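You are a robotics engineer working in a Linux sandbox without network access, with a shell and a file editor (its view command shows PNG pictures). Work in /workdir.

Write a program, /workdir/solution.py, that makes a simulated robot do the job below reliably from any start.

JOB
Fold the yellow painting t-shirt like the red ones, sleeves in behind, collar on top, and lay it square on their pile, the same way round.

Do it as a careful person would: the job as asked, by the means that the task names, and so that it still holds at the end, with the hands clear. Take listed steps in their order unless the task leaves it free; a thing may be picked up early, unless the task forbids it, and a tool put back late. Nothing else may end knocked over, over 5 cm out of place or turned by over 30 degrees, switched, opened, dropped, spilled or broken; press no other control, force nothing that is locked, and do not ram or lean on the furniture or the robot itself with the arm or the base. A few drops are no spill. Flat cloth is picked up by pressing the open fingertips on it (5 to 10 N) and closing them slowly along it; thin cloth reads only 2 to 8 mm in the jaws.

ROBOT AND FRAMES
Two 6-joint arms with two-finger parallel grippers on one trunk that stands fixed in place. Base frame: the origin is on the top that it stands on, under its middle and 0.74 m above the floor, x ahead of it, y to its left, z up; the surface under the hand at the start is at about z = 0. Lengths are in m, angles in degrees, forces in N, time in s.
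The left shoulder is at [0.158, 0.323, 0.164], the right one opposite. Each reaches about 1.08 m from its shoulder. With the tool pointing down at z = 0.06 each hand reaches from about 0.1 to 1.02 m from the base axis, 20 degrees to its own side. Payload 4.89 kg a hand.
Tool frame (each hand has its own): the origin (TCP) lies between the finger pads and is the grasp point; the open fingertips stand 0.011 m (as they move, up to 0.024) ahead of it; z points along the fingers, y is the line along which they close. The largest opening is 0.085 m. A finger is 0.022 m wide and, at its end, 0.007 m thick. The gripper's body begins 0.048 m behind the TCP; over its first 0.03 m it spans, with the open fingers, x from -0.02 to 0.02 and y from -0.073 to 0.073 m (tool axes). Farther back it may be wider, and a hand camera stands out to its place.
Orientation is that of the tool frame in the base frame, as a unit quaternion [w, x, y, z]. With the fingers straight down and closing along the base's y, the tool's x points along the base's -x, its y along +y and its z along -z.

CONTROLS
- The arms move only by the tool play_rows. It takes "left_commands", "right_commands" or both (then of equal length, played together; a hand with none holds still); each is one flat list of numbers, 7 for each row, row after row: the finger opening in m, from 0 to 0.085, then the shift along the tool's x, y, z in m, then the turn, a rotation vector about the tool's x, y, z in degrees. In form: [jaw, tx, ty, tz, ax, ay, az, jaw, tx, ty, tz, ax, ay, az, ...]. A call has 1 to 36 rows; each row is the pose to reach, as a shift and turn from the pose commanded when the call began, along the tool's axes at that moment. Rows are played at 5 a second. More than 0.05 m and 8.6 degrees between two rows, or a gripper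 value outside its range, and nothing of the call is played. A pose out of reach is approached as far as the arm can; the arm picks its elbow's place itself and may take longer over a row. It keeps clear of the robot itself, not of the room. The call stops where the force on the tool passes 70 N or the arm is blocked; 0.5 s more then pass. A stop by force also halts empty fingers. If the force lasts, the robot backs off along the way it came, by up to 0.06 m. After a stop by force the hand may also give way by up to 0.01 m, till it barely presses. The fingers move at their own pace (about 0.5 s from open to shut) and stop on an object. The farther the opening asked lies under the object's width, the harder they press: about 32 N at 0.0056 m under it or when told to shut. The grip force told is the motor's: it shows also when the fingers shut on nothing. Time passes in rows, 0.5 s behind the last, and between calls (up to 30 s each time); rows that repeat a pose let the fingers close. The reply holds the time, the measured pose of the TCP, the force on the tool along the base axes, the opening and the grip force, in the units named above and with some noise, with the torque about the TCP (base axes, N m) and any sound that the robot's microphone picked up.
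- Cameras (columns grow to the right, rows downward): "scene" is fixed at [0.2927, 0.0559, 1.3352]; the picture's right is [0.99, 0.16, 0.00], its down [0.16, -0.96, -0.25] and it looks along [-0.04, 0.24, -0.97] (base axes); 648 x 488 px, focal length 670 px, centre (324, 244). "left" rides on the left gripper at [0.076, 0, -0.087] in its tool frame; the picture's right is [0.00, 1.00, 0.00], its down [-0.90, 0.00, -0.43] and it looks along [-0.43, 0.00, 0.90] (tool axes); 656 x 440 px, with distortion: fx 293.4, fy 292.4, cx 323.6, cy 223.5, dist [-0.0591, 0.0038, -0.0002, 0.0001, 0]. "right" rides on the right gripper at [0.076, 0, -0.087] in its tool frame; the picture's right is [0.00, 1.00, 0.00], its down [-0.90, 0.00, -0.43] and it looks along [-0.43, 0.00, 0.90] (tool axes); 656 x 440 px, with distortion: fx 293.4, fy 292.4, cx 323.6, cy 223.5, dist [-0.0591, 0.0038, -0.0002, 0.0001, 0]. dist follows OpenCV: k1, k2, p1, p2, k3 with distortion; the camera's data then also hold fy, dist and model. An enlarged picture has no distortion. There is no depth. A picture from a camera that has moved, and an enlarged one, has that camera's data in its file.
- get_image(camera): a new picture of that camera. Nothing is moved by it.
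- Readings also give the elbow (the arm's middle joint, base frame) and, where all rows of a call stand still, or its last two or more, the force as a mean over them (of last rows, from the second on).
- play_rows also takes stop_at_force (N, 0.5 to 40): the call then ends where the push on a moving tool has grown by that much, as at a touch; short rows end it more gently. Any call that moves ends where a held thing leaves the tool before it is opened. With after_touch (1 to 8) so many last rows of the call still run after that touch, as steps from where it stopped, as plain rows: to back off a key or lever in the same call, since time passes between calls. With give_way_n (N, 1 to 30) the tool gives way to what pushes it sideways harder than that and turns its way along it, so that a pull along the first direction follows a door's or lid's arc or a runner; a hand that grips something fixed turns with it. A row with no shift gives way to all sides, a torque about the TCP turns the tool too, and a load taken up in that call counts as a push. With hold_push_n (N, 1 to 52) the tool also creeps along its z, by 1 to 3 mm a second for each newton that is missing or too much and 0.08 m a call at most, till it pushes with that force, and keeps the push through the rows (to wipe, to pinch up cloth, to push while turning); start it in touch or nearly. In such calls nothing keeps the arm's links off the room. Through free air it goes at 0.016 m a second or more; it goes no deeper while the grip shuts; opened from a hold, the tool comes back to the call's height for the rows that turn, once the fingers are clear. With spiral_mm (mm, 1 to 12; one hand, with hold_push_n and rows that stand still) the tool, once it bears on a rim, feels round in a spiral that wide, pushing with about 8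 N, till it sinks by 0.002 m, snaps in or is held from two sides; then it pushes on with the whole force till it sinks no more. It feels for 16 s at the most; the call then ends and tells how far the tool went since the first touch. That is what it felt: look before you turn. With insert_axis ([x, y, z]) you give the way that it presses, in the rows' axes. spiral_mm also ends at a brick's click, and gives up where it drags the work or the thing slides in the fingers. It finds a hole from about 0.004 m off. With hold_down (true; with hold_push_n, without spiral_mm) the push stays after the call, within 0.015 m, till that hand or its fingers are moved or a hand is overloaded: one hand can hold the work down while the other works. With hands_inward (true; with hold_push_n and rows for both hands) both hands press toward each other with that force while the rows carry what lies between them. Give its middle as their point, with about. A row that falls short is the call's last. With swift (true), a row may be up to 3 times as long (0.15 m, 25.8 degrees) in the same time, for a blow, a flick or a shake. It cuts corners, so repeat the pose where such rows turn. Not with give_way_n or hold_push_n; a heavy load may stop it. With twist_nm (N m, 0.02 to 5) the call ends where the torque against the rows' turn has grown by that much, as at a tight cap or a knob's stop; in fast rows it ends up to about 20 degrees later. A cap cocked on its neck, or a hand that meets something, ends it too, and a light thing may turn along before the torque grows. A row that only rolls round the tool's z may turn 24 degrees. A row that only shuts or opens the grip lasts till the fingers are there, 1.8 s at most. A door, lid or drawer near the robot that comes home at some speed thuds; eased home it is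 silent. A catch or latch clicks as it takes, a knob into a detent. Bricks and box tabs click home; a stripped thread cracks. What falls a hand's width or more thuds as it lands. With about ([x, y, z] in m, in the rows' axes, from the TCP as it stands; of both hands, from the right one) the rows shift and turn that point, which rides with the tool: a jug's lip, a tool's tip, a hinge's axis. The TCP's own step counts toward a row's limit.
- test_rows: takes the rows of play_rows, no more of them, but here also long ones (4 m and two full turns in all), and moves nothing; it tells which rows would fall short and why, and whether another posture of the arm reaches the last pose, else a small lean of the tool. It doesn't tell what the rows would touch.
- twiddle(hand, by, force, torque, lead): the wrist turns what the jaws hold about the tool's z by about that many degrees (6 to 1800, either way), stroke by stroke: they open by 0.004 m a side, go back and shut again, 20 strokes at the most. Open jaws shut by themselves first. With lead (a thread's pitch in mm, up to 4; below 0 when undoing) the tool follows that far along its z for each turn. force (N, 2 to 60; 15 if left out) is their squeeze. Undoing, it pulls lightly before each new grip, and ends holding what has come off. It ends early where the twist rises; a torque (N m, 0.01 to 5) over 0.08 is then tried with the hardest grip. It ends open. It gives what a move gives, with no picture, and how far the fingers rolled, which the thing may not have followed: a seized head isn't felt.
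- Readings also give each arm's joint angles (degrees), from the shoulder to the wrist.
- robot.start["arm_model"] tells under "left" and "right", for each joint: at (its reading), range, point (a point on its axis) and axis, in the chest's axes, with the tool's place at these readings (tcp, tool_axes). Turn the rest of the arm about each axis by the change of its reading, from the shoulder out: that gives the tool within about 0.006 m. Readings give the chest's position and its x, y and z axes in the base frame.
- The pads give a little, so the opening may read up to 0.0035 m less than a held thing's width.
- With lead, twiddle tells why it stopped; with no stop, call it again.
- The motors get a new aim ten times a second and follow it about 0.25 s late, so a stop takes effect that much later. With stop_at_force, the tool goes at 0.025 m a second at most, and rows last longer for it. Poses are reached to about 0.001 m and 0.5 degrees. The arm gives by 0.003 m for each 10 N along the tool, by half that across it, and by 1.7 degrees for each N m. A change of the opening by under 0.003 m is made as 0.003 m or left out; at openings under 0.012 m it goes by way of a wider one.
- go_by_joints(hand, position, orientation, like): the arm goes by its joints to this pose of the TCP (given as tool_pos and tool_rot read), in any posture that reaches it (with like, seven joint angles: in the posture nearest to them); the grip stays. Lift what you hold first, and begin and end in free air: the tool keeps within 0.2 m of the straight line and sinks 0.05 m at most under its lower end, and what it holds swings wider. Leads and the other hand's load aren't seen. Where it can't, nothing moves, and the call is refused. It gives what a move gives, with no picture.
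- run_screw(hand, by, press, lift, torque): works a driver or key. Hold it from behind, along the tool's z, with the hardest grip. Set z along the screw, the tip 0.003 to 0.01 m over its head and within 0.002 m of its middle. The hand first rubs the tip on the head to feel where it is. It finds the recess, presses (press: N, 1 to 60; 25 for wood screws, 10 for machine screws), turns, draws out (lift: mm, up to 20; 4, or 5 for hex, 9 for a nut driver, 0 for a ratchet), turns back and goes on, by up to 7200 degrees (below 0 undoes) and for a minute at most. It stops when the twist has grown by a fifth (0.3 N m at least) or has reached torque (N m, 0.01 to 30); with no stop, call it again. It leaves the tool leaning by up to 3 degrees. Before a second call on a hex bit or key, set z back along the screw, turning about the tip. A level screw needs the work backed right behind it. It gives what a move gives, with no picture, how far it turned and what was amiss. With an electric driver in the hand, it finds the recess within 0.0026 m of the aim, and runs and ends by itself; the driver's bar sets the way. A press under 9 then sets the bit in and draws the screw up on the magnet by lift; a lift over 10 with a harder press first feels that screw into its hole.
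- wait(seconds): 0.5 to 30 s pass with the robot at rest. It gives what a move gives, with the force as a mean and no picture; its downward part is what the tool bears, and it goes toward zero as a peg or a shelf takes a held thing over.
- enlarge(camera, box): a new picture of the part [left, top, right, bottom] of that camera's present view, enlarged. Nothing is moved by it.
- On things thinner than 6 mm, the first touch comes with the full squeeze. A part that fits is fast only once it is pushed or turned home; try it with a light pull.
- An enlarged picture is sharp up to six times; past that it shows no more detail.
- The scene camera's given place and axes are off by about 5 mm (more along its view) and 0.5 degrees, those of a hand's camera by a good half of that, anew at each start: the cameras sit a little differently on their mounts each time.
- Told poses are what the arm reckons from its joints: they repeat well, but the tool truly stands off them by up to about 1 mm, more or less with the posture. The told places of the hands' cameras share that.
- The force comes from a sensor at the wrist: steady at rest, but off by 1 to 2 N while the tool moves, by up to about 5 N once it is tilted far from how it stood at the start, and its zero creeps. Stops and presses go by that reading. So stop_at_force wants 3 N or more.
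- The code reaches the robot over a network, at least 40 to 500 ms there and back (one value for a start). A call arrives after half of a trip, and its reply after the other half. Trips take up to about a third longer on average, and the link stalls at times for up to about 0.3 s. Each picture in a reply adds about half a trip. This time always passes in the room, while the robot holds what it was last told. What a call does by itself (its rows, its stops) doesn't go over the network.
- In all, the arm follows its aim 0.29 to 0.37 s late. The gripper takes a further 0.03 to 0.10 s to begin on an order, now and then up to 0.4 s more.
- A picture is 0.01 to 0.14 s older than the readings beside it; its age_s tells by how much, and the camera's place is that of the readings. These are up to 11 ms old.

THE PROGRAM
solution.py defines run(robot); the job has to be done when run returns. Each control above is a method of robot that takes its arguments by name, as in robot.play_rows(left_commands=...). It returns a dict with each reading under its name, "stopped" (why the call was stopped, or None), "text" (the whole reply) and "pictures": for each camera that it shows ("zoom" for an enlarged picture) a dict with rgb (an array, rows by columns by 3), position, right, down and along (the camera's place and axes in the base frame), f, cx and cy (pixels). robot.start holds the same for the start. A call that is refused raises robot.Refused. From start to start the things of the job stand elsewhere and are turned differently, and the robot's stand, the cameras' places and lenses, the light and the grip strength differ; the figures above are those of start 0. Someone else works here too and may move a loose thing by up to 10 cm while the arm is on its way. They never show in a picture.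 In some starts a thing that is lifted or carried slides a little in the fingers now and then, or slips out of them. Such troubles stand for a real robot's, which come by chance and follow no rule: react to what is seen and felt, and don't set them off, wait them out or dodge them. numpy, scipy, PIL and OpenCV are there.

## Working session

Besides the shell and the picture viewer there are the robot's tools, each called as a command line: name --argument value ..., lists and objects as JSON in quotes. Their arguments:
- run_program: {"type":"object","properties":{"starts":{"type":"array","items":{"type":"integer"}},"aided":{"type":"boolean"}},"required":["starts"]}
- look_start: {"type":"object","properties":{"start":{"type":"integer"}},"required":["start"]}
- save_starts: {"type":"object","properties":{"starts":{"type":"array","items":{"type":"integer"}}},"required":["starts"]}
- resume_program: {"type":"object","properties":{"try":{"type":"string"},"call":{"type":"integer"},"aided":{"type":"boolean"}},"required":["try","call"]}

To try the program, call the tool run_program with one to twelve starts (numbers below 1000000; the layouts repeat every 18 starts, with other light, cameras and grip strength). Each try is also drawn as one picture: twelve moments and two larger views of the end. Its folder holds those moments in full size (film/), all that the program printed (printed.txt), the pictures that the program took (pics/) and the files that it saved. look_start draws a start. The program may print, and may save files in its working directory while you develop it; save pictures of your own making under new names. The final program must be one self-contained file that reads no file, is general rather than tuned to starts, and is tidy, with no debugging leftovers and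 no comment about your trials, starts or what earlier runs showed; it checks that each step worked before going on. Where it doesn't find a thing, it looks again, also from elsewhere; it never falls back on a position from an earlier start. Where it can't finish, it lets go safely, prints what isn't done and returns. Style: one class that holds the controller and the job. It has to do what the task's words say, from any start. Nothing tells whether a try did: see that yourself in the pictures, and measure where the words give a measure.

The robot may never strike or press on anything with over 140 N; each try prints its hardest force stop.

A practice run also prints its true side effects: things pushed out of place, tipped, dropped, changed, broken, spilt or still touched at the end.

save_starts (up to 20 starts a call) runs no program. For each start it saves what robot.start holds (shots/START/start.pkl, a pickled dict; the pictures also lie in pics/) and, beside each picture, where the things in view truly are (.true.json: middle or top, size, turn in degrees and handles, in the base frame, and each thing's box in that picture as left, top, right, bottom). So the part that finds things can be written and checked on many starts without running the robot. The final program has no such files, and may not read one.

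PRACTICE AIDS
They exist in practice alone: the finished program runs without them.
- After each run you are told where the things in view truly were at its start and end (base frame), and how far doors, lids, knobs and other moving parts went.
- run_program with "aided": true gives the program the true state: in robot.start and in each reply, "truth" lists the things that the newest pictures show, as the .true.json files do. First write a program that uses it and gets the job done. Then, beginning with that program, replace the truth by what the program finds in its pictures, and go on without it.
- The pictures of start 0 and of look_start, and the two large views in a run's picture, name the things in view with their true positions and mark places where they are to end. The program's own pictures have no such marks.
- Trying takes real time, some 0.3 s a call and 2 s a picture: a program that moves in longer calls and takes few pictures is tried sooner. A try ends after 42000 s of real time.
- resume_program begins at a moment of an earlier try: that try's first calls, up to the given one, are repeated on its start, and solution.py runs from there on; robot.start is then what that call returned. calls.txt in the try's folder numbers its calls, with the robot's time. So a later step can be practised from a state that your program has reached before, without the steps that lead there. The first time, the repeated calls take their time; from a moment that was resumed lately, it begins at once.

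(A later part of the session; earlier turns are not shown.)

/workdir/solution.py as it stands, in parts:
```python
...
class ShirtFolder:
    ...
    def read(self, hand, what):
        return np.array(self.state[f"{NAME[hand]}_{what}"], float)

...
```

run_program --starts '[268,269,271,272,273,274,277,278,279,281,284,285]'

```text
start 268: the program ran to its end; ended at 323 s after 146 calls; force stops 0; side effects: none; picture: runs/051_start268/film.png
truly, at the start (base frame, m): painting t-shirt middle [0.215, 0.122, 0.026], its own corners (two of the hem, then the upper outer ends) [[0.196, 0.121, 0.001], [0.25, 0.082, 0.001], [0.285, 0.058, 0.005], [0.125, 0.162, 0.001]], the middle of its top edge [0.262, 0.017, 0.001], 24% lying open; teal box left front ear middle [0.47, 0.622, 0.002], turned to -0.0 degrees (shut 90.0, open 0.0); teal box left side middle [0.382, 0.622, 0.002], turned to 0.0 degrees (shut 90.0, open 0.0); teal box front wall middle [0.468, 0.745, 0.002], turned to -0.0 degrees (shut 90.0, open 0.0); teal box wall top middle [0.493, 0.745, 0.002], turned to -0.0 degrees (shut 90.0, open 0.0); teal box inner wall middle [0.517, 0.745, 0.002], turned to 0.0 degrees (shut 90.0, open 0.0); teal box middle [0.382, 0.745, 0.002], turned 90.0 degrees; teal box left back ear middle [0.297, 0.622, 0.002], turned to 0.0 degrees (shut 90.0, open 0.0); folded red t-shirt middle [0.387, 0.447, 0.031], turned 69.0 degrees; teal box back wall middle [0.296, 0.745, 0.002], turned to -0.0 degrees (shut 90.0, open 0.0); teal box right front ear middle [0.47, 0.868, 0.002], turned to -0.0 degrees (shut 90.0, open 0.0); folded red t-shirt middle [0.377, 0.443, 0.01], turned 67.0 degrees; teal box right side middle [0.382, 0.868, 0.002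], turned to 0.0 degrees (shut 90.0, open 0.0); teal box left lid wing middle [0.213, 0.632, 0.002], turned to 0.0 degrees (shut 90.0, open 0.0); teal box lid middle [0.216, 0.745, 0.002], turned to -0.0 degrees (shut 90.0, open 0.0); teal box right back ear middle [0.297, 0.868, 0.002], turned to 0.0 degrees (shut 90.0, open 0.0)
truly, at the end (base frame, m): painting t-shirt middle [0.394, 0.441, 0.055], its own corners (two of the hem, then the upper outer ends) [[0.286, 0.443, 0.047], [0.317, 0.506, 0.046], [0.341, 0.427, 0.055], [0.388, 0.495, 0.059]], the middle of its top edge [0.287, 0.478, 0.043], 27% lying open; folded red t-shirt middle [0.387, 0.447, 0.031], turned 69.0 degrees; folded red t-shirt middle [0.377, 0.443, 0.01], turned 67.0 degrees; teal box left side middle [0.382, 0.622, 0.002], turned to 0.0 degrees (shut 90.0, open 0.0); teal box left front ear middle [0.47, 0.622, 0.002], turned to -0.0 degrees (shut 90.0, open 0.0); teal box left back ear middle [0.297, 0.622, 0.002], turned to 0.0 degrees (shut 90.0, open 0.0); teal box left lid wing middle [0.213, 0.632, 0.002], turned to 0.0 degrees (shut 90.0, open 0.0); teal box middle [0.382, 0.745, 0.002], turned 90.0 degrees; teal box front wall middle [0.468, 0.745, 0.002], turned to -0.0 degrees (shut 90.0, open 0.0); teal box wall top middle [0.493, 0.745, 0.002], turned to -0.0 degrees (shut 90.0, open 0.0); teal box inner wall middle [0.517, 0.745, 0.002], turned to 0.0 degrees (shut 90.0, open 0.0); teal box back wall middle [0.296, 0.745, 0.002], turned to -0.0 degrees (shut 90.0, open 0.0); teal box lid middle [0.216, 0.745, 0.002], turned to -0.0 degrees (shut 90.0, open 0.0)
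truly, parts that move: teal box left front ear turns from 90 (shut) to 0 (open) degrees: -0 at the start, -0 to -0 on the way, -0 at the end; teal box left side turns from 90 (shut) to 0 (open) degrees: 0 at the start, 0 to 0 on the way, 0 at the end; teal box front wall turns from 90 (shut) to 0 (open) degrees: -0 at the start, -0 to -0 on the way, -0 at the end; teal box wall top turns from 90 (shut) to 0 (open) degrees: -0 at the start, -0 to -0 on the way, -0 at the end; teal box inner wall turns from 90 (shut) to 0 (open) degrees: 0 at the start, 0 to 0 on the way, 0 at the end; teal box left back ear turns from 90 (shut) to 0 (open) degrees: 0 at the start, 0 to 0 on the way, 0 at the end; teal box back wall turns from 90 (shut) to 0 (open) degrees: -0 at the start, -0 to -0 on the way, -0 at the end; teal box right front ear turns from 90 (shut) to 0 (open) degrees: -0 at the start, -0 to -0 on the way, -0 at the end

start 269: the program ran to its end; ended at 276 s after 149 calls; force stops 0; side effects: none; picture: runs/051_start269/film.png
truly, at the start (base frame, m): painting t-shirt middle [0.183, 0.163, 0.026], its own corners (two of the hem, then the upper outer ends) [[0.169, 0.176, 0.001], [0.178, 0.109, 0.001], [0.184, 0.068, 0.005], [0.15, 0.256, 0.001]], the middle of its top edge [0.139, 0.056, 0.001], 24% lying open; folded red t-shirt middle [0.352, 0.467, 0.031], turned 93.0 degrees; folded red t-shirt middle [0.34, 0.461, 0.01], turned 91.0 degrees; teal box left front ear middle [0.42, 0.622, 0.002], turned to -0.0 degrees (shut 90.0, open 0.0); teal box left side middle [0.332, 0.622, 0.002], turned to 0.0 degrees (shut 90.0, open 0.0); teal box left back ear middle [0.247, 0.622, 0.002], turned to 0.0 degrees (shut 90.0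, open 0.0); teal box wall top middle [0.443, 0.745, 0.002], turned to -0.0 degrees (shut 90.0, open 0.0); teal box inner wall middle [0.467, 0.745, 0.002], turned to 0.0 degrees (shut 90.0, open 0.0); teal box front wall middle [0.418, 0.745, 0.002], turned to -0.0 degrees (shut 90.0, open 0.0); teal box middle [0.332, 0.745, 0.002], turned 90.0 degrees; teal box left lid wing middle [0.163, 0.632, 0.002], turned to 0.0 degrees (shut 90.0, open 0.0); teal box back wall middle [0.246, 0.745, 0.002], turned to -0.0 degrees (shut 90.0, open 0.0)
truly, at the end (base frame, m): painting t-shirt middle [0.365, 0.461, 0.055], its own corners (two of the hem, then the upper outer ends) [[0.265, 0.399, 0.049], [0.285, 0.502, 0.056], [0.33, 0.411, 0.057], [0.33, 0.522, 0.054]], the middle of its top edge [0.251, 0.45, 0.043], 27% lying open; folded red t-shirt middle [0.352, 0.467, 0.031], turned 93.0 degrees; folded red t-shirt middle [0.34, 0.461, 0.01], turned 91.0 degrees; teal box left front ear middle [0.42, 0.622, 0.002], turned to -0.0 degrees (shut 90.0, open 0.0); teal box left side middle [0.332, 0.622, 0.002], turned to 0.0 degrees (shut 90.0, open 0.0); teal box left back ear middle [0.247, 0.622, 0.002], turned to 0.0 degrees (shut 90.0, open 0.0); teal box front wall middle [0.418, 0.745, 0.002], turned to -0.0 degrees (shut 90.0, open 0.0); teal box wall top middle [0.443, 0.745, 0.002], turned to -0.0 degrees (shut 90.0, open 0.0); teal box inner wall middle [0.467, 0.745, 0.002], turned to 0.0 degrees (shut 90.0, open 0.0); teal box left lid wing middle [0.163, 0.632, 0.002], turned to 0.0 degrees (shut 90.0, open 0.0); teal box middle [0.332, 0.745, 0.002], turned 90.0 degrees; teal box back wall middle [0.246, 0.745, 0.002], turned to -0.0 degrees (shut 90.0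, open 0.0)
truly, parts that move: teal box left front ear turns from 90 (shut) to 0 (open) degrees: -0 at the start, -0 to -0 on the way, -0 at the end; teal box left side turns from 90 (shut) to 0 (open) degrees: 0 at the start, 0 to 0 on the way, 0 at the end; teal box left back ear turns from 90 (shut) to 0 (open) degrees: 0 at the start, 0 to 0 on the way, 0 at the end; teal box wall top turns from 90 (shut) to 0 (open) degrees: -0 at the start, -0 to -0 on the way, -0 at the end; teal box inner wall turns from 90 (shut) to 0 (open) degrees: 0 at the start, 0 to 0 on the way, 0 at the end; teal box front wall turns from 90 (shut) to 0 (open) degrees: -0 at the start, -0 to -0 on the way, -0 at the end; teal box left lid wing turns from 90 (shut) to 0 (open) degrees: 0 at the start, 0 to 0 on the way, 0 at the end; teal box back wall turns from 90 (shut) to 0 (open) degrees: -0 at the start, -0 to -0 on the way, -0 at the end

start 271: the program ran to its end; ended at 284 s after 149 calls; force stops 0; side effects: none; picture: runs/051_start271/film.png
truly, at the start (base frame, m): painting t-shirt middle [0.223, 0.215, 0.026], its own corners (two of the hem, then the upper outer ends) [[0.209, 0.227, 0.001], [0.222, 0.161, 0.001], [0.231, 0.12, 0.005], [0.185, 0.306, 0.001]], the middle of its top edge [0.186, 0.106, 0.001], 24% lying open; teal box left front ear middle [0.42, 0.672, 0.002], turned to -0.0 degrees (shut 90.0, open 0.0); folded red t-shirt middle [0.325, 0.494, 0.031], turned 61.0 degrees; folded red t-shirt middle [0.316, 0.491, 0.01], turned 58.0 degrees; teal box left side middle [0.332, 0.672, 0.002], turned to 0.0 degrees (shut 90.0, open 0.0); teal box inner wall middle [0.467, 0.795, 0.002], turned to 0.0 degrees (shut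 90.0, open 0.0); teal box wall top middle [0.442, 0.795, 0.002], turned to -0.0 degrees (shut 90.0, open 0.0); teal box front wall middle [0.417, 0.795, 0.002], turned to -0.0 degrees (shut 90.0, open 0.0); teal box left back ear middle [0.247, 0.672, 0.002], turned to 0.0 degrees (shut 90.0, open 0.0); teal box middle [0.332, 0.795, 0.002], turned 90.0 degrees; teal box back wall middle [0.246, 0.795, 0.002], turned to -0.0 degrees (shut 90.0, open 0.0); teal box left lid wing middle [0.163, 0.682, 0.002], turned to 0.0 degrees (shut 90.0, open 0.0); teal box right front ear middle [0.42, 0.918, 0.002], turned to -0.0 degrees (shut 90.0, open 0.0)
truly, at the end (base frame, m): painting t-shirt middle [0.327, 0.489, 0.055], its own corners (two of the hem, then the upper outer ends) [[0.21, 0.491, 0.047], [0.269, 0.57, 0.049], [0.27, 0.467, 0.057], [0.327, 0.563, 0.059]], the middle of its top edge [0.227, 0.544, 0.043], 28% lying open; folded red t-shirt middle [0.325, 0.494, 0.031], turned 61.0 degrees; folded red t-shirt middle [0.316, 0.491, 0.01], turned 58.0 degrees; teal box left front ear middle [0.42, 0.672, 0.002], turned to -0.0 degrees (shut 90.0, open 0.0); teal box left side middle [0.332, 0.672, 0.002], turned to 0.0 degrees (shut 90.0, open 0.0); teal box left back ear middle [0.247, 0.672, 0.002], turned to 0.0 degrees (shut 90.0, open 0.0); teal box left lid wing middle [0.163, 0.682, 0.002], turned to 0.0 degrees (shut 90.0, open 0.0); teal box front wall middle [0.417, 0.795, 0.002], turned to -0.0 degrees (shut 90.0, open 0.0); teal box wall top middle [0.442, 0.795, 0.002], turned to -0.0 degrees (shut 90.0, open 0.0); teal box inner wall middle [0.467, 0.795, 0.002], turned to 0.0 degrees (shut 90.0, open 0.0); teal box middle [0.332, 0.795,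 0.002], turned 90.0 degrees
truly, parts that move: teal box left front ear turns from 90 (shut) to 0 (open) degrees: -0 at the start, -0 to -0 on the way, -0 at the end; teal box left side turns from 90 (shut) to 0 (open) degrees: 0 at the start, 0 to 0 on the way, 0 at the end; teal box inner wall turns from 90 (shut) to 0 (open) degrees: 0 at the start, 0 to 0 on the way, 0 at the end; teal box wall top turns from 90 (shut) to 0 (open) degrees: -0 at the start, -0 to -0 on the way, -0 at the end; teal box front wall turns from 90 (shut) to 0 (open) degrees: -0 at the start, -0 to -0 on the way, -0 at the end; teal box left back ear turns from 90 (shut) to 0 (open) degrees: 0 at the start, 0 to 0 on the way, 0 at the end; teal box back wall turns from 90 (shut) to 0 (open) degrees: -0 at the start, -0 to -0 on the way, -0 at the end; teal box left lid wing turns from 90 (shut) to 0 (open) degrees: 0 at the start, 0 to 0 on the way, 0 at the end

start 272: the program ran to its end; ended at 272 s after 148 calls; force stops 0; side effects: none; picture: runs/051_start272/film.png
truly, at the start (base frame, m): painting t-shirt middle [0.33, 0.189, 0.026], its own corners (two of the hem, then the upper outer ends) [[0.316, 0.202, 0.001], [0.325, 0.135, 0.001], [0.33, 0.094, 0.005], [0.298, 0.282, 0.001]], the middle of its top edge [0.285, 0.083, 0.001], 24% lying open; teal box left front ear middle [0.47, 0.672, 0.002], turned to -0.0 degrees (shut 90.0, open 0.0); teal box left side middle [0.382, 0.672, 0.002], turned to 0.0 degrees (shut 90.0, open 0.0); folded red t-shirt middle [0.321, 0.476, 0.031], turned 113.0 degrees; folded red t-shirt middle [0.314, 0.469, 0.01], turned 111.0 degrees; teal box wall top middle [0.493, 0.795, 0.002], turned to -0.0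 degrees (shut 90.0, open 0.0); teal box front wall middle [0.468, 0.795, 0.002], turned to -0.0 degrees (shut 90.0, open 0.0); teal box left back ear middle [0.297, 0.672, 0.002], turned to 0.0 degrees (shut 90.0, open 0.0); teal box inner wall middle [0.517, 0.795, 0.002], turned to 0.0 degrees (shut 90.0, open 0.0); teal box middle [0.382, 0.795, 0.002], turned 90.0 degrees; teal box back wall middle [0.296, 0.795, 0.002], turned to -0.0 degrees (shut 90.0, open 0.0)
truly, at the end (base frame, m): painting t-shirt middle [0.335, 0.477, 0.054], its own corners (two of the hem, then the upper outer ends) [[0.269, 0.385, 0.048], [0.232, 0.477, 0.047], [0.324, 0.405, 0.061], [0.279, 0.509, 0.053]], the middle of its top edge [0.226, 0.438, 0.043], 28% lying open; folded red t-shirt middle [0.321, 0.476, 0.031], turned 113.0 degrees; folded red t-shirt middle [0.314, 0.469, 0.01], turned 111.0 degrees; teal box left side middle [0.382, 0.672, 0.002], turned to 0.0 degrees (shut 90.0, open 0.0); teal box left front ear middle [0.47, 0.672, 0.002], turned to -0.0 degrees (shut 90.0, open 0.0); teal box left back ear middle [0.297, 0.672, 0.002], turned to 0.0 degrees (shut 90.0, open 0.0); teal box left lid wing middle [0.213, 0.682, 0.002], turned to 0.0 degrees (shut 90.0, open 0.0); teal box middle [0.382, 0.795, 0.002], turned 90.0 degrees; teal box front wall middle [0.468, 0.795, 0.002], turned to -0.0 degrees (shut 90.0, open 0.0); teal box wall top middle [0.493, 0.795, 0.002], turned to -0.0 degrees (shut 90.0, open 0.0); teal box inner wall middle [0.517, 0.795, 0.002], turned to 0.0 degrees (shut 90.0, open 0.0)
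truly, parts that move: teal box left front ear turns from 90 (shut) to 0 (open) degrees: -0 at the start, -0 to -0 on the way, -0 at the end; teal box left side turns from 90 (shut) to 0 (open) degrees: 0 at the start, 0 to 0 on the way, 0 at the end; teal box wall top turns from 90 (shut) to 0 (open) degrees: -0 at the start, -0 to -0 on the way, -0 at the end; teal box front wall turns from 90 (shut) to 0 (open) degrees: -0 at the start, -0 to -0 on the way, -0 at the end; teal box left back ear turns from 90 (shut) to 0 (open) degrees: 0 at the start, 0 to 0 on the way, 0 at the end; teal box inner wall turns from 90 (shut) to 0 (open) degrees: 0 at the start, 0 to 0 on the way, 0 at the end; teal box back wall turns from 90 (shut) to 0 (open) degrees: -0 at the start, -0 to -0 on the way, -0 at the end; teal box left lid wing turns from 90 (shut) to 0 (open) degrees: 0 at the start, 0 to 0 on the way, 0 at the end

start 273: the program ran to its end; ended at 303 s after 188 calls; force stops 0; side effects: none; picture: runs/051_start273/film.png
truly, at the start (base frame, m): painting t-shirt middle [0.266, -0.272, 0.026], its own corners (two of the hem, then the upper outer ends) [[0.284, -0.278, 0.001], [0.248, -0.221, 0.001], [0.224, -0.186, 0.005], [0.335, -0.342, 0.001]], the middle of its top edge [0.261, -0.157, 0.001], 24% lying open; folded red t-shirt middle [0.269, -0.588, 0.031], turned -88.0 degrees; folded red t-shirt middle [0.279, -0.584, 0.01], turned -91.0 degrees
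truly, at the end (base frame, m): painting t-shirt middle [0.285, -0.587, 0.056], its own corners (two of the hem, then the upper outer ends) [[0.391, -0.561, 0.05], [0.362, -0.64, 0.048], [0.295, -0.609, 0.06], [0.294, -0.613, 0.05]], the middle of its top edge [0.395, -0.614, 0.043], 27% lying open; folded red t-shirt middle [0.286, -0.591, 0.031], turned -106.0 degrees; folded red t-shirt middle [0.294, -0.593, 0.01], turned -106.0 degrees
truly, parts that move: teal box left lid wing turns from 90 (shut) to 0 (open) degrees: 0 at the start, 0 to 0 on the way, 0 at the end; teal box left back ear turns from 90 (shut) to 0 (open) degrees: 0 at the start, 0 to 0 on the way, 0 at the end; teal box lid flap turns from 90 (shut) to 0 (open) degrees: 0 at the start, 0 to 0 on the way, 0 at the end; teal box lid turns from 90 (shut) to 0 (open) degrees: -0 at the start, -0 to -0 on the way, -0 at the end; teal box left side turns from 90 (shut) to 0 (open) degrees: 0 at the start, 0 to 0 on the way, 0 at the end; teal box back wall turns from 90 (shut) to 0 (open) degrees: -0 at the start, -0 to -0 on the way, -0 at the end; teal box right lid wing turns from 90 (shut) to 0 (open) degrees: 0 at the start, 0 to 0 on the way, 0 at the end; teal box right back ear turns from 90 (shut) to 0 (open) degrees: 0 at the start, 0 to 0 on the way, 0 at the end

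start 274: the program ran to its end; ended at 302 s after 149 calls; force stops 0; side effects: none; picture: runs/051_start274/film.png
truly, at the start (base frame, m): painting t-shirt middle [0.312, 0.205, 0.026], its own corners (two of the hem, then the upper outer ends) [[0.295, 0.214, 0.001], [0.321, 0.152, 0.001], [0.339, 0.114, 0.005], [0.256, 0.286, 0.001]], the middle of its top edge [0.298, 0.091, 0.001], 24% lying open; folded red t-shirt middle [0.428, 0.465, 0.031], turned 93.0 degrees; folded red t-shirt middle [0.417, 0.459, 0.01], turned 90.0 degrees; teal box left front ear middle [0.47, 0.672, 0.002], turned to -0.0 degrees (shut 90.0, open 0.0); teal box left side middle [0.382, 0.672, 0.002], turned to 0.0 degrees (shut 90.0, open 0.0); teal box inner wall middle [0.517, 0.795, 0.002], turned to 0.0 degrees (shut 90.0, open 0.0); teal box wall top middle [0.493, 0.795, 0.002], turned to -0.0 degrees (shut 90.0, open 0.0); teal box front wall middle [0.468, 0.795, 0.002], turned to -0.0 degrees (shut 90.0, open 0.0); teal box left back ear middle [0.297, 0.672, 0.002], turned to 0.0 degrees (shut 90.0, open 0.0); teal box middle [0.382, 0.795, 0.002], turned 90.0 degrees
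truly, at the end (base frame, m): painting t-shirt middle [0.437, 0.462, 0.056], its own corners (two of the hem, then the upper outer ends) [[0.363, 0.418, 0.057], [0.353, 0.494, 0.045], [0.391, 0.412, 0.062], [0.394, 0.513, 0.064]], the middle of its top edge [0.321, 0.461, 0.043], 27% lying open; folded red t-shirt middle [0.428, 0.465, 0.031], turned 93.0 degrees; folded red t-shirt middle [0.417, 0.459, 0.01], turned 90.0 degrees; teal box left side middle [0.382, 0.672, 0.002], turned to 0.0 degrees (shut 90.0, open 0.0); teal box left front ear middle [0.47, 0.672, 0.002], turned to -0.0 degrees (shut 90.0, open 0.0); teal box left back ear middle [0.297, 0.672, 0.002], turned to 0.0 degrees (shut 90.0, open 0.0); teal box left lid wing middle [0.213, 0.682, 0.002], turned to 0.0 degrees (shut 90.0, open 0.0); teal box middle [0.382, 0.795, 0.002], turned 90.0 degrees; teal box front wall middle [0.468, 0.795, 0.002], turned to -0.0 degrees (shut 90.0, open 0.0); teal box wall top middle [0.493, 0.795, 0.002], turned to -0.0 degrees (shut 90.0, open 0.0); teal box inner wall middle [0.517, 0.795, 0.002], turned to 0.0 degrees (shut 90.0, open 0.0)
truly, parts that move: teal box left front ear turns from 90 (shut) to 0 (open) degrees: -0 at the start, -0 to -0 on the way, -0 at the end; teal box left side turns from 90 (shut) to 0 (open) degrees: 0 at the start, 0 to 0 on the way, 0 at the end; teal box inner wall turns from 90 (shut) to 0 (open) degrees: 0 at the start, 0 to 0 on the way, 0 at the end; teal box wall top turns from 90 (shut) to 0 (open) degrees: -0 at the start, -0 to -0 on the way, -0 at the end; teal box front wall turns from 90 (shut) to 0 (open) degrees: -0 at the start, -0 to -0 on the way, -0 at the end; teal box left back ear turns from 90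 (shut) to 0 (open) degrees: 0 at the start, 0 to 0 on the way, 0 at the end; teal box left lid wing turns from 90 (shut) to 0 (open) degrees: 0 at the start, 0 to 0 on the way, 0 at the end; teal box back wall turns from 90 (shut) to 0 (open) degrees: -0 at the start, -0 to -0 on the way, -0 at the end

start 277: the program ran to its end; ended at 467 s after 221 calls; force stops 0; side effects: none; picture: runs/051_start277/film.png
truly, at the start (base frame, m): painting t-shirt middle [0.275, -0.308, 0.026], its own corners (two of the hem, then the upper outer ends) [[0.293, -0.313, 0.001], [0.256, -0.258, 0.001], [0.233, -0.223, 0.005], [0.345, -0.378, 0.001]], the middle of its top edge [0.269, -0.193, 0.001], 24% lying open; folded red t-shirt middle [0.255, -0.633, 0.031], turned -67.0 degrees; folded red t-shirt middle [0.263, -0.626, 0.01], turned -69.0 degrees; teal box left lid wing middle [0.288, -0.782, 0.002], turned to 0.0 degrees (shut 90.0, open 0.0); box leaflet middle [0.529, -0.935, 0.133], turned -90.0 degrees; teal box left back ear middle [0.204, -0.772, 0.002], turned to 0.0 degrees (shut 90.0, open 0.0); teal box lid flap middle [0.361, -0.895, 0.002], turned to 0.0 degrees (shut 90.0, open 0.0); teal box lid middle [0.285, -0.895, 0.002], turned to -0.0 degrees (shut 90.0, open 0.0)
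truly, at the end (base frame, m): painting t-shirt middle [0.232, -0.625, 0.057], its own corners (two of the hem, then the upper outer ends) [[0.288, -0.547, 0.049], [0.331, -0.616, 0.049], [0.266, -0.638, 0.051], [0.232, -0.602, 0.054]], the middle of its top edge [0.332, -0.579, 0.043], 27% lying open; folded red t-shirt middle [0.233, -0.624, 0.031], turned -60.0 degrees; folded red t-shirt middle [0.237, -0.623, 0.01], turned -64.0 degrees; teal box left lid wing middle [0.288, -0.782, 0.002], turned to 0.0 degrees (shut 90.0, open 0.0)
truly, parts that move: teal box left lid wing turns from 90 (shut) to 0 (open) degrees: 0 at the start, 0 to 0 on the way, 0 at the end; teal box left back ear turns from 90 (shut) to 0 (open) degrees: 0 at the start, 0 to 0 on the way, 0 at the end; teal box lid flap turns from 90 (shut) to 0 (open) degrees: 0 at the start, 0 to 0 on the way, 0 at the end; teal box lid turns from 90 (shut) to 0 (open) degrees: -0 at the start, -0 to -0 on the way, -0 at the end; teal box left side turns from 90 (shut) to 0 (open) degrees: 0 at the start, 0 to 0 on the way, 0 at the end; teal box left front ear turns from 90 (shut) to 0 (open) degrees: -0 at the start, -0 to -0 on the way, -0 at the end; teal box back wall turns from 90 (shut) to 0 (open) degrees: -0 at the start, -0 to -0 on the way, -0 at the end; teal box front wall turns from 90 (shut) to 0 (open) degrees: -0 at the start, -0 to -0 on the way, -0 at the end

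start 278: the program ran to its end; ended at 674 s after 366 calls; force stops 0; side effects: none; picture: runs/051_start278/film.png
truly, at the start (base frame, m): painting t-shirt middle [0.301, 0.173, 0.026], its own corners (two of the hem, then the upper outer ends) [[0.283, 0.178, 0.001], [0.32, 0.123, 0.001], [0.344, 0.088, 0.005], [0.231, 0.242, 0.001]], the middle of its top edge [0.308, 0.058, 0.001], 24% lying open; folded red t-shirt middle [0.392, 0.479, 0.031], turned 92.0 degrees; folded red t-shirt middle [0.382, 0.474, 0.01], turned 89.0 degrees; teal box left side middle [0.382, 0.672, 0.002], turned to 0.0 degrees (shut 90.0, open 0.0); teal box left front ear middle [0.47, 0.672, 0.002], turned to -0.0 degrees (shut 90.0, open 0.0); teal box left back ear middle [0.297, 0.672, 0.002], turned to 0.0 degrees (shut 90.0, open 0.0); teal box left lid wing middle [0.213, 0.682, 0.002], turned to 0.0 degrees (shut 90.0, open 0.0); teal box middle [0.382, 0.795, 0.002], turned 90.0 degrees; teal box front wall middle [0.468, 0.795, 0.002], turned to -0.0 degrees (shut 90.0, open 0.0); teal box wall top middle [0.493, 0.795, 0.002], turned to -0.0 degrees (shut 90.0, open 0.0); teal box inner wall middle [0.517, 0.795, 0.002], turned to 0.0 degrees (shut 90.0, open 0.0); teal box back wall middle [0.296, 0.795, 0.002], turned to -0.0 degrees (shut 90.0, open 0.0)
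truly, at the end (base frame, m): painting t-shirt middle [0.402, 0.48, 0.058], its own corners (two of the hem, then the upper outer ends) [[0.316, 0.433, 0.053], [0.334, 0.515, 0.043], [0.398, 0.516, 0.059], [0.385, 0.504, 0.054]], the middle of its top edge [0.289, 0.473, 0.043], 28% lying open; folded red t-shirt middle [0.392, 0.479, 0.031], turned 92.0 degrees; folded red t-shirt middle [0.382, 0.474, 0.01], turned 89.0 degrees; teal box left side middle [0.382, 0.672, 0.002], turned to 0.0 degrees (shut 90.0, open 0.0); teal box left front ear middle [0.47, 0.672, 0.002], turned to -0.0 degrees (shut 90.0, open 0.0); teal box left back ear middle [0.297, 0.672, 0.002], turned to 0.0 degrees (shut 90.0, open 0.0); teal box left lid wing middle [0.213, 0.682, 0.002], turned to 0.0 degrees (shut 90.0, open 0.0); teal box middle [0.382, 0.795, 0.002], turned 90.0 degrees; teal box front wall middle [0.468, 0.795, 0.002], turned to -0.0 degrees (shut 90.0, open 0.0); teal box wall top middle [0.493, 0.795, 0.002], turned to -0.0 degrees (shut 90.0, open 0.0); teal box inner wall middle [0.517, 0.795, 0.002], turned to 0.0 degrees (shut 90.0, open 0.0)
truly, parts that move: teal box left side turns from 90 (shut) to 0 (open) degrees: 0 at the start, 0 to 0 on the way, 0 at the end; teal box left front ear turns from 90 (shut) to 0 (open) degrees: -0 at the start, -0 to -0 on the way, -0 at the end; teal box left back ear turns from 90 (shut) to 0 (open) degrees: 0 at the start, 0 to 0 on the way, 0 at the end; teal box left lid wing turns from 90 (shut) to 0 (open) degrees: 0 at the start, 0 to 0 on the way, 0 at the end; teal box front wall turns from 90 (shut) to 0 (open) degrees: -0 at the start, -0 to -0 on the way, -0 at the end; teal box wall top turns from 90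 (shut) to 0 (open) degrees: -0 at the start, -0 to -0 on the way, -0 at the end; teal box inner wall turns from 90 (shut) to 0 (open) degrees: 0 at the start, 0 to 0 on the way, 0 at the end; teal box back wall turns from 90 (shut) to 0 (open) degrees: -0 at the start, -0 to -0 on the way, -0 at the end
The shirt does not lie neatly enough on the pile.

start 279: the program ran to its end; ended at 271 s after 148 calls; force stops 0; side effects: none; picture: runs/051_start279/film.png
truly, at the start (base frame, m): painting t-shirt middle [0.335, 0.201, 0.026], its own corners (two of the hem, then the upper outer ends) [[0.319, 0.21, 0.001], [0.343, 0.148, 0.001], [0.359, 0.109, 0.005], [0.282, 0.284, 0.001]], the middle of its top edge [0.318, 0.087, 0.001], 24% lying open; folded red t-shirt middle [0.336, 0.504, 0.031], turned 109.0 degrees; folded red t-shirt middle [0.327, 0.494, 0.01], turned 106.0 degrees; teal box left side middle [0.382, 0.672, 0.002], turned to 0.0 degrees (shut 90.0, open 0.0); teal box left front ear middle [0.47, 0.672, 0.002], turned to -0.0 degrees (shut 90.0, open 0.0); teal box left back ear middle [0.297, 0.672, 0.002], turned to 0.0 degrees (shut 90.0, open 0.0); teal box left lid wing middle [0.213, 0.682, 0.002], turned to 0.0 degrees (shut 90.0, open 0.0); teal box middle [0.382, 0.795, 0.002], turned 90.0 degrees; teal box front wall middle [0.468, 0.795, 0.002], turned to -0.0 degrees (shut 90.0, open 0.0); teal box wall top middle [0.493, 0.795, 0.002], turned to -0.0 degrees (shut 90.0, open 0.0); teal box back wall middle [0.296, 0.795, 0.002], turned to -0.0 degrees (shut 90.0, open 0.0); teal box inner wall middle [0.517, 0.795, 0.002], turned to 0.0 degrees (shut 90.0, open 0.0)
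truly, at the end (base frame, m): painting t-shirt middle [0.342, 0.504, 0.055], its own corners (two of the hem, then the upper outer ends) [[0.273, 0.429, 0.049], [0.255, 0.529, 0.046], [0.312, 0.444, 0.06], [0.285, 0.543, 0.053]], the middle of its top edge [0.229, 0.472, 0.043], 28% lying open; folded red t-shirt middle [0.336, 0.504, 0.031], turned 109.0 degrees; folded red t-shirt middle [0.327, 0.494, 0.01], turned 106.0 degrees; teal box left side middle [0.382, 0.672, 0.002], turned to 0.0 degrees (shut 90.0, open 0.0); teal box left front ear middle [0.47, 0.672, 0.002], turned to -0.0 degrees (shut 90.0, open 0.0); teal box left back ear middle [0.297, 0.672, 0.002], turned to 0.0 degrees (shut 90.0, open 0.0); teal box left lid wing middle [0.213, 0.682, 0.002], turned to 0.0 degrees (shut 90.0, open 0.0); teal box middle [0.382, 0.795, 0.002], turned 90.0 degrees; teal box front wall middle [0.468, 0.795, 0.002], turned to -0.0 degrees (shut 90.0, open 0.0); teal box wall top middle [0.493, 0.795, 0.002], turned to -0.0 degrees (shut 90.0, open 0.0); teal box inner wall middle [0.517, 0.795, 0.002], turned to 0.0 degrees (shut 90.0, open 0.0)
truly, parts that move: teal box left side turns from 90 (shut) to 0 (open) degrees: 0 at the start, 0 to 0 on the way, 0 at the end; teal box left front ear turns from 90 (shut) to 0 (open) degrees: -0 at the start, -0 to -0 on the way, -0 at the end; teal box left back ear turns from 90 (shut) to 0 (open) degrees: 0 at the start, 0 to 0 on the way, 0 at the end; teal box left lid wing turns from 90 (shut) to 0 (open) degrees: 0 at the start, 0 to 0 on the way, 0 at the end; teal box front wall turns from 90 (shut) to 0 (open) degrees: -0 at the start, -0 to -0 on the way, -0 at the end; teal box wall top turns from 90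 (shut) to 0 (open) degrees: -0 at the start, -0 to -0 on the way, -0 at the end; teal box back wall turns from 90 (shut) to 0 (open) degrees: -0 at the start, -0 to -0 on the way, -0 at the end; teal box inner wall turns from 90 (shut) to 0 (open) degrees: 0 at the start, 0 to 0 on the way, 0 at the end

start 281: the program ran to its end; ended at 294 s after 176 calls; force stops 0; side effects: none; picture: runs/051_start281/film.png
truly, at the start (base frame, m): painting t-shirt middle [0.286, -0.419, 0.026], its own corners (two of the hem, then the upper outer ends) [[0.305, -0.421, 0.001], [0.259, -0.373, 0.001], [0.229, -0.343, 0.005], [0.367, -0.476, 0.001]], the middle of its top edge [0.259, -0.307, 0.001], 24% lying open; folded red t-shirt middle [0.239, -0.676, 0.031], turned -62.0 degrees; folded red t-shirt middle [0.245, -0.671, 0.01], turned -64.0 degrees
truly, at the end (base frame, m): painting t-shirt middle [0.232, -0.674, 0.057], its own corners (two of the hem, then the upper outer ends) [[0.283, -0.602, 0.047], [0.326, -0.677, 0.052], [0.283, -0.675, 0.064], [0.253, -0.687, 0.054]], the middle of its top edge [0.331, -0.619, 0.043], 26% lying open; folded red t-shirt middle [0.242, -0.671, 0.031], turned -63.0 degrees; folded red t-shirt middle [0.243, -0.673, 0.01], turned -67.0 degrees
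truly, parts that move: teal box left lid wing turns from 90 (shut) to 0 (open) degrees: 0 at the start, 0 to 0 on the way, 0 at the end; teal box left back ear turns from 90 (shut) to 0 (open) degrees: 0 at the start, 0 to 0 on the way, 0 at the end; teal box left side turns from 90 (shut) to 0 (open) degrees: 0 at the start, 0 to 0 on the way, 0 at the end; teal box lid turns from 90 (shut) to 0 (open) degrees: -0 at the start, -0 to -0 on the way, -0 at the end; teal box lid flap turns from 90 (shut) to 0 (open) degrees: 0 at the start, 0 to 0 on the way, 0 at the end; teal box left front ear turns from 90 (shut) to 0 (open) degrees: -0 at the start, -0 to -0 on the way, -0 at the end; teal box back wall turns from 90 (shut) to 0 (open) degrees: -0 at the start, -0 to -0 on the way, -0 at the end; teal box front wall turns from 90 (shut) to 0 (open) degrees: -0 at the start, -0 to -0 on the way, -0 at the end

start 284: the program ran to its end; ended at 261 s after 148 calls; force stops 0; side effects: none; picture: runs/051_start284/film.png
truly, at the start (base frame, m): painting t-shirt middle [0.158, 0.15, 0.026], its own corners (two of the hem, then the upper outer ends) [[0.139, 0.151, 0.001], [0.189, 0.107, 0.001], [0.222, 0.079, 0.005], [0.072, 0.199, 0.001]], the middle of its top edge [0.195, 0.041, 0.001], 24% lying open; teal box left front ear middle [0.42, 0.622, 0.002], turned to -0.0 degrees (shut 90.0, open 0.0); folded red t-shirt middle [0.324, 0.462, 0.031], turned 117.0 degrees; teal box left side middle [0.332, 0.622, 0.002], turned to 0.0 degrees (shut 90.0, open 0.0); folded red t-shirt middle [0.317, 0.457, 0.01], turned 114.0 degrees; teal box inner wall middle [0.467, 0.745, 0.002], turned to 0.0 degrees (shut 90.0, open 0.0);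 teal box wall top middle [0.443, 0.745, 0.002], turned to -0.0 degrees (shut 90.0, open 0.0); teal box front wall middle [0.418, 0.745, 0.002], turned to -0.0 degrees (shut 90.0, open 0.0); teal box middle [0.332, 0.745, 0.002], turned 90.0 degrees; teal box left back ear middle [0.247, 0.622, 0.002], turned to 0.0 degrees (shut 90.0, open 0.0); teal box back wall middle [0.246, 0.745, 0.002], turned to -0.0 degrees (shut 90.0, open 0.0); teal box right front ear middle [0.42, 0.868, 0.002], turned to -0.0 degrees (shut 90.0, open 0.0); teal box left lid wing middle [0.163, 0.632, 0.002], turned to 0.0 degrees (shut 90.0, open 0.0); teal box right side middle [0.332, 0.868, 0.002], turned to 0.0 degrees (shut 90.0, open 0.0)
truly, at the end (base frame, m): painting t-shirt middle [0.337, 0.465, 0.055], its own corners (two of the hem, then the upper outer ends) [[0.274, 0.389, 0.046], [0.244, 0.474, 0.046], [0.323, 0.391, 0.064], [0.287, 0.504, 0.057]], the middle of its top edge [0.228, 0.421, 0.043], 27% lying open; folded red t-shirt middle [0.324, 0.462, 0.031], turned 117.0 degrees; folded red t-shirt middle [0.317, 0.457, 0.01], turned 114.0 degrees; teal box left front ear middle [0.42, 0.622, 0.002], turned to -0.0 degrees (shut 90.0, open 0.0); teal box left side middle [0.332, 0.622, 0.002], turned to 0.0 degrees (shut 90.0, open 0.0); teal box left back ear middle [0.247, 0.622, 0.002], turned to 0.0 degrees (shut 90.0, open 0.0); teal box front wall middle [0.418, 0.745, 0.002], turned to -0.0 degrees (shut 90.0, open 0.0); teal box wall top middle [0.443, 0.745, 0.002], turned to -0.0 degrees (shut 90.0, open 0.0); teal box inner wall middle [0.467, 0.745, 0.002], turned to 0.0 degrees (shut 90.0, open 0.0); teal box left lid wing middle [0.163, 0.632, 0.002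], turned to 0.0 degrees (shut 90.0, open 0.0); teal box middle [0.332, 0.745, 0.002], turned 90.0 degrees; teal box back wall middle [0.246, 0.745, 0.002], turned to -0.0 degrees (shut 90.0, open 0.0)
truly, parts that move: teal box left front ear turns from 90 (shut) to 0 (open) degrees: -0 at the start, -0 to -0 on the way, -0 at the end; teal box left side turns from 90 (shut) to 0 (open) degrees: 0 at the start, 0 to 0 on the way, 0 at the end; teal box inner wall turns from 90 (shut) to 0 (open) degrees: 0 at the start, 0 to 0 on the way, 0 at the end; teal box wall top turns from 90 (shut) to 0 (open) degrees: -0 at the start, -0 to -0 on the way, -0 at the end; teal box front wall turns from 90 (shut) to 0 (open) degrees: -0 at the start, -0 to -0 on the way, -0 at the end; teal box left back ear turns from 90 (shut) to 0 (open) degrees: 0 at the start, 0 to 0 on the way, 0 at the end; teal box back wall turns from 90 (shut) to 0 (open) degrees: -0 at the start, -0 to -0 on the way, -0 at the end; teal box right front ear turns from 90 (shut) to 0 (open) degrees: -0 at the start, -0 to -0 on the way, -0 at the end

start 285: the program ran to its end; ended at 875 s after 452 calls; force stops 0; side effects: none; picture: runs/051_start285/film.png
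truly, at the start (base frame, m): painting t-shirt middle [0.316, 0.325, 0.026], its own corners (two of the hem, then the upper outer ends) [[0.299, 0.332, 0.001], [0.331, 0.274, 0.001], [0.352, 0.237, 0.005], [0.252, 0.4, 0.001]], the middle of its top edge [0.314, 0.21, 0.001], 24% lying open; folded red t-shirt middle [0.369, 0.607, 0.031], turned 123.0 degrees; folded red t-shirt middle [0.364, 0.601, 0.01], turned 121.0 degrees; teal box left side middle [0.382, 0.772, 0.002], turned to 0.0 degrees (shut 90.0, open 0.0); teal box left back ear middle [0.297, 0.772, 0.002], turned to 0.0 degrees (shut 90.0, open 0.0); teal box left front ear middle [0.47, 0.772, 0.002], turned to -0.0 degrees (shut 90.0, open 0.0); teal box left lid wing middle [0.213, 0.782, 0.002], turned to 0.0 degrees (shut 90.0, open 0.0)
truly, at the end (base frame, m): painting t-shirt middle [0.369, 0.598, 0.056], its own corners (two of the hem, then the upper outer ends) [[0.312, 0.487, 0.043], [0.296, 0.584, 0.049], [0.359, 0.561, 0.056], [0.312, 0.629, 0.06]], the middle of its top edge [0.266, 0.538, 0.043], 27% lying open; folded red t-shirt middle [0.349, 0.598, 0.031], turned 121.0 degrees; folded red t-shirt middle [0.344, 0.594, 0.01], turned 121.0 degrees; teal box left side middle [0.382, 0.772, 0.002], turned to 0.0 degrees (shut 90.0, open 0.0); teal box left front ear middle [0.47, 0.772, 0.002], turned to -0.0 degrees (shut 90.0, open 0.0); teal box left back ear middle [0.297, 0.772, 0.002], turned to 0.0 degrees (shut 90.0, open 0.0)
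truly, parts that move: teal box left side turns from 90 (shut) to 0 (open) degrees: 0 at the start, 0 to 0 on the way, 0 at the end; teal box left back ear turns from 90 (shut) to 0 (open) degrees: 0 at the start, 0 to 0 on the way, 0 at the end; teal box left front ear turns from 90 (shut) to 0 (open) degrees: -0 at the start, -0 to -0 on the way, -0 at the end; teal box left lid wing turns from 90 (shut) to 0 (open) degrees: 0 at the start, 0 to 0 on the way, 0 at the end; teal box front wall turns from 90 (shut) to 0 (open) degrees: -0 at the start, -0 to -0 on the way, -0 at the end; teal box wall top turns from 90 (shut) to 0 (open) degrees: -0 at the start, -0 to -0 on the way, -0 at the end; teal box inner wall turns from 90 (shut) to 0 (open) degrees: 0 at the start, 0 to 0 on the way, 0 at the end; teal box back wall turns from 90 (shut) to 0 (open) degrees: -0 at the start, -0 to -0 on the way, -0 at the end
The shirt does not lie neatly enough on the pile.
```

```bash
cd /workdir/w; cmp ../solution.py old/final_v6.py && cmp ../solution.py ../runs/051_start268/solution.py && echo same; python3 g15.py 051 268:0.387,0.447,69 269:0.352,0.467,93 271:0.325,0.494,61 272:0.321,0.476,113 273:0.286,-0.591,-106 274:0.428,0.465,93 277:0.233,-0.624,-60 278:0.392,0.479,92 279:0.336,0.504,109 281:0.242,-0.671,-63 284:0.324,0.462,117 285:0.349,0.598,121
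```

```text
same
268 out  5 fill 0.89 rect 186 225 turn -0.2 over [ 0. -3.  1. -3.] collar -3
269 out  4 fill 0.87 rect 191 231 turn 0.4 over [2. 1. 2. 0.] collar -13
271 out  6 fill 0.88 rect 192 228 turn -0.1 over [ 7. -7.  7. -3.] collar -4
272 out  6 fill 0.89 rect 186 229 turn 0.1 over [-6.  7.  1. -3.] collar 3
273 out  5 fill 0.88 rect 182 221 turn 2.0 over [  8. -12.   6. -13.] collar -9
274 out  5 fill 0.87 rect 185 224 turn -0.7 over [ 0. -4.  0. -4.] collar 3
277 out  4 fill 0.87 rect 184 218 turn -1.4 over [  1. -11.  -1.  -3.] collar 8
278 out  5 fill 0.87 rect 185 236 turn 3.3 over [12.  0. -1. -3.] collar -5
279 out  6 fill 0.88 rect 187 233 turn -0.6 over [ 2.  3. -5.  4.] collar 6
281 out  4 fill 0.88 rect 185 228 turn 2.2 over [-2.  3. -4. -1.] collar -1
284 out  4 fill 0.90 rect 176 228 turn -0.9 over [ 1. -0. -8. -5.] collar 8
285 out  6 fill 0.89 rect 181 231 turn 5.2 over [  5.  -1.  10. -14.] collar -6
```

View /tmp/m.png

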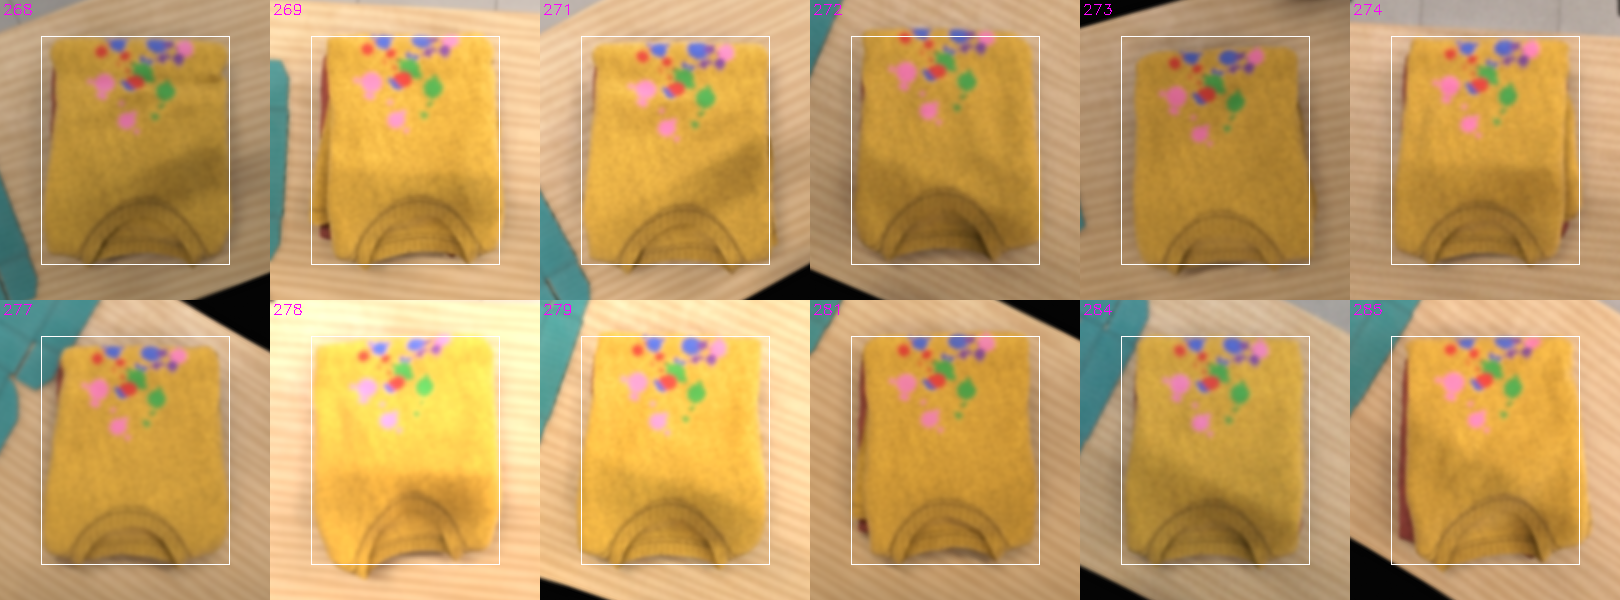

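View /workdir/runs/051_start285/film.png

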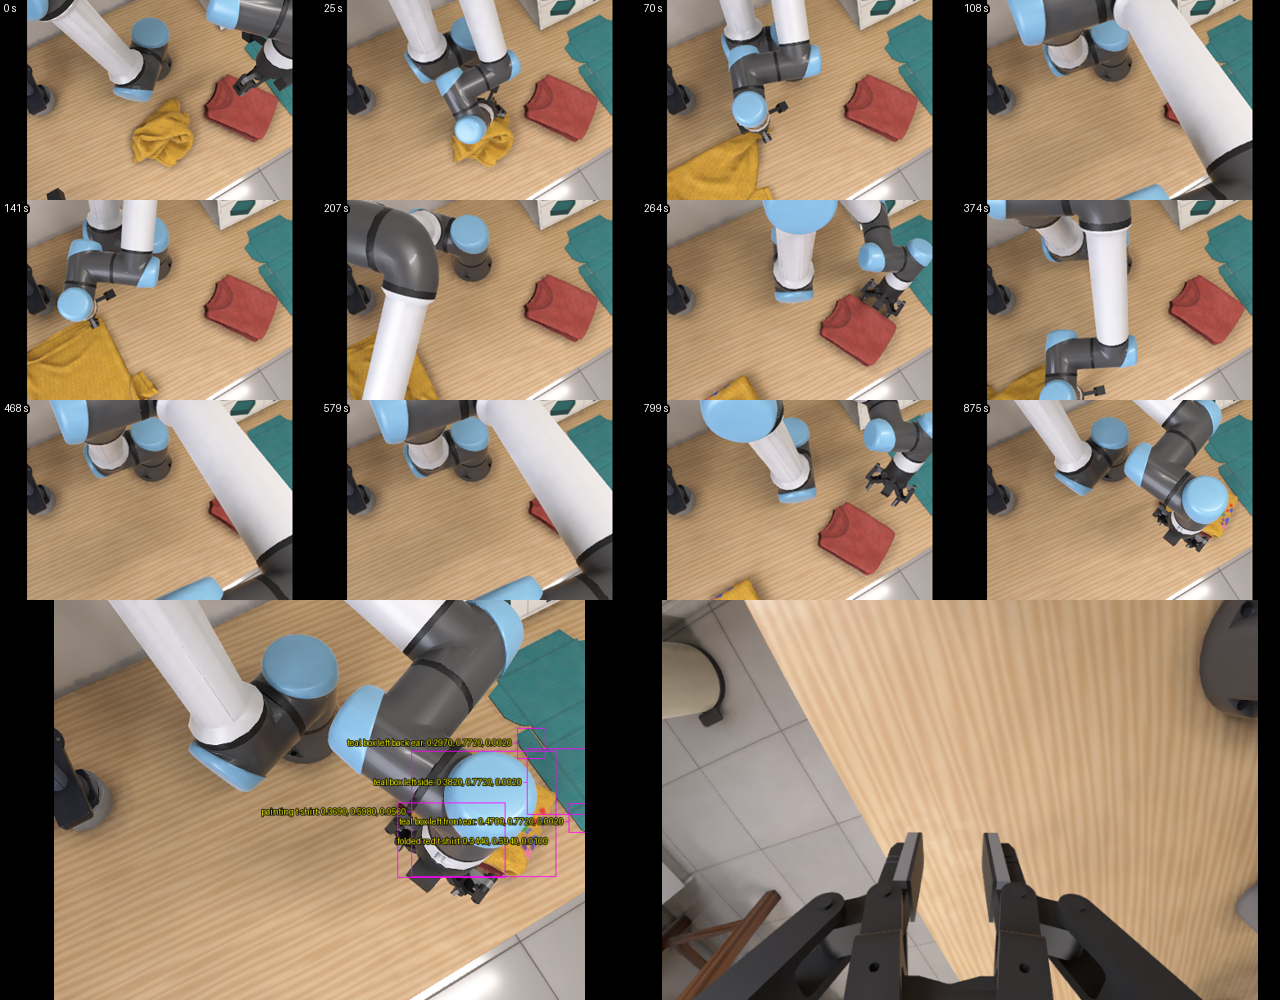

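```bash
cd /workdir; wc -l solution.py; grep -n "^class \|^import \|^from " solution.py; grep -n "print(" solution.py; grep -n "#" solution.py | cut -c1-130; grep -niE "truth|pickle|open\(|debug|trial|todo" solution.py; python3 - <<'E'
import ast,re
src=open('solution.py').read(); t=ast.parse(src)
names=[n.name for n in ast.walk(t) if isinstance(n,ast.FunctionDef)]+[x.id for n in t.body if isinstance(n,ast.Assign) for x in ast.walk(n) if isinstance(x,ast.Name) and isinstance(x.ctx,ast.Store)]
print('unused:',[n for n in set(names) if len(re.findall(r'\b%s\b'%n,src))<2])
E
cat runs/051_*/printed.txt | sort | uniq -c
```

```text
1256 solution.py
11:import itertools
13:import cv2
14:import numpy as np
15:from scipy.ndimage import distance_transform_edt
16:from scipy.optimize import least_squares
17:from scipy.spatial import cKDTree
18:from scipy.spatial.transform import Rotation
320:class ShirtFolder:
1231:                print(f"Starting over: {trouble}.")
1244:            print("The shirt does not lie neatly enough on the pile.")
1249:            print("Not done: the yellow shirt does not lie neatly folded on the pile.")
1251:            print("Not done: the pile is not back in its place.")
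26:TIP = 0.024                                  # from the TCP to the shut fingertips
27:CAMERA = np.array([0.076, 0.0, -0.087])      # in the tool frame
28:FIELD = 0.42                                 # a hand camera's clear view: radius per height
30:MIDDLE_YAW = (-35, 35)                       # of each hand's range over the work
32:TABLE_DEPTH = 0.794                          # from the wall to the open edge
35:MOVES, MISHAPS = 60, 10                      # the most moves of an attempt, and mishaps in a row
36:TOLERANCES = 0.75, 0.8, 0.85, 0.92, 1.0      # of each attempt, as a share of what a neat fold allows
40:LENGTH, WIDTH, PILE_HEIGHT = 0.229, 0.189, 0.042     # of a folded shirt and of the pile
41:UNSEEN = np.array([[0.008, 0.004], [0, 0.004]])      # what its outline leaves out on each of its sides
50:# Outlines from the middle of the hem toward the collar: of the flat shirt without its sleeves, and
51:# with its sides folded in. That of a folded shirt is from its middle toward its fold.
330:        self.squint = np.zeros((2, 2))                   # the angle by which each hand's camera looks aside
332:        self.facing = 1 if self.edge < 0.65 else -1      # the way along x from the wall across the table
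333:        self.lies = "heaped"      # how the shirt was last put down
335:        self.spreads = 0          # since it was last trailed
336:        self.misses = 0           # since it was last caught
337:        self.shirt = WORK_SPOT    # where the shirt is looked for first
338:        self.pile = None          # the pile's frame as last seen
339:        self.home = None          # its frame before it was slid
340:        self.aim = -0.004 * Y     # the offset, in the pile's frame, at which the hands lay the shirt
342:    # The arms
577:    # Seeing
679:    # Handling cloth
688:        least = 3.5 if self.misses else -np.inf      # fingers astride a narrow tip bear on nothing
751:    # Opening the shirt out
883:    # Folding
953:    # The pile
1192:    # The job
219:    def gaps(trial):
220:        return tree.query(to_table(trial, shape))[0]
unused: ['__init__']
      2 The shirt does not lie neatly enough on the pile.
```

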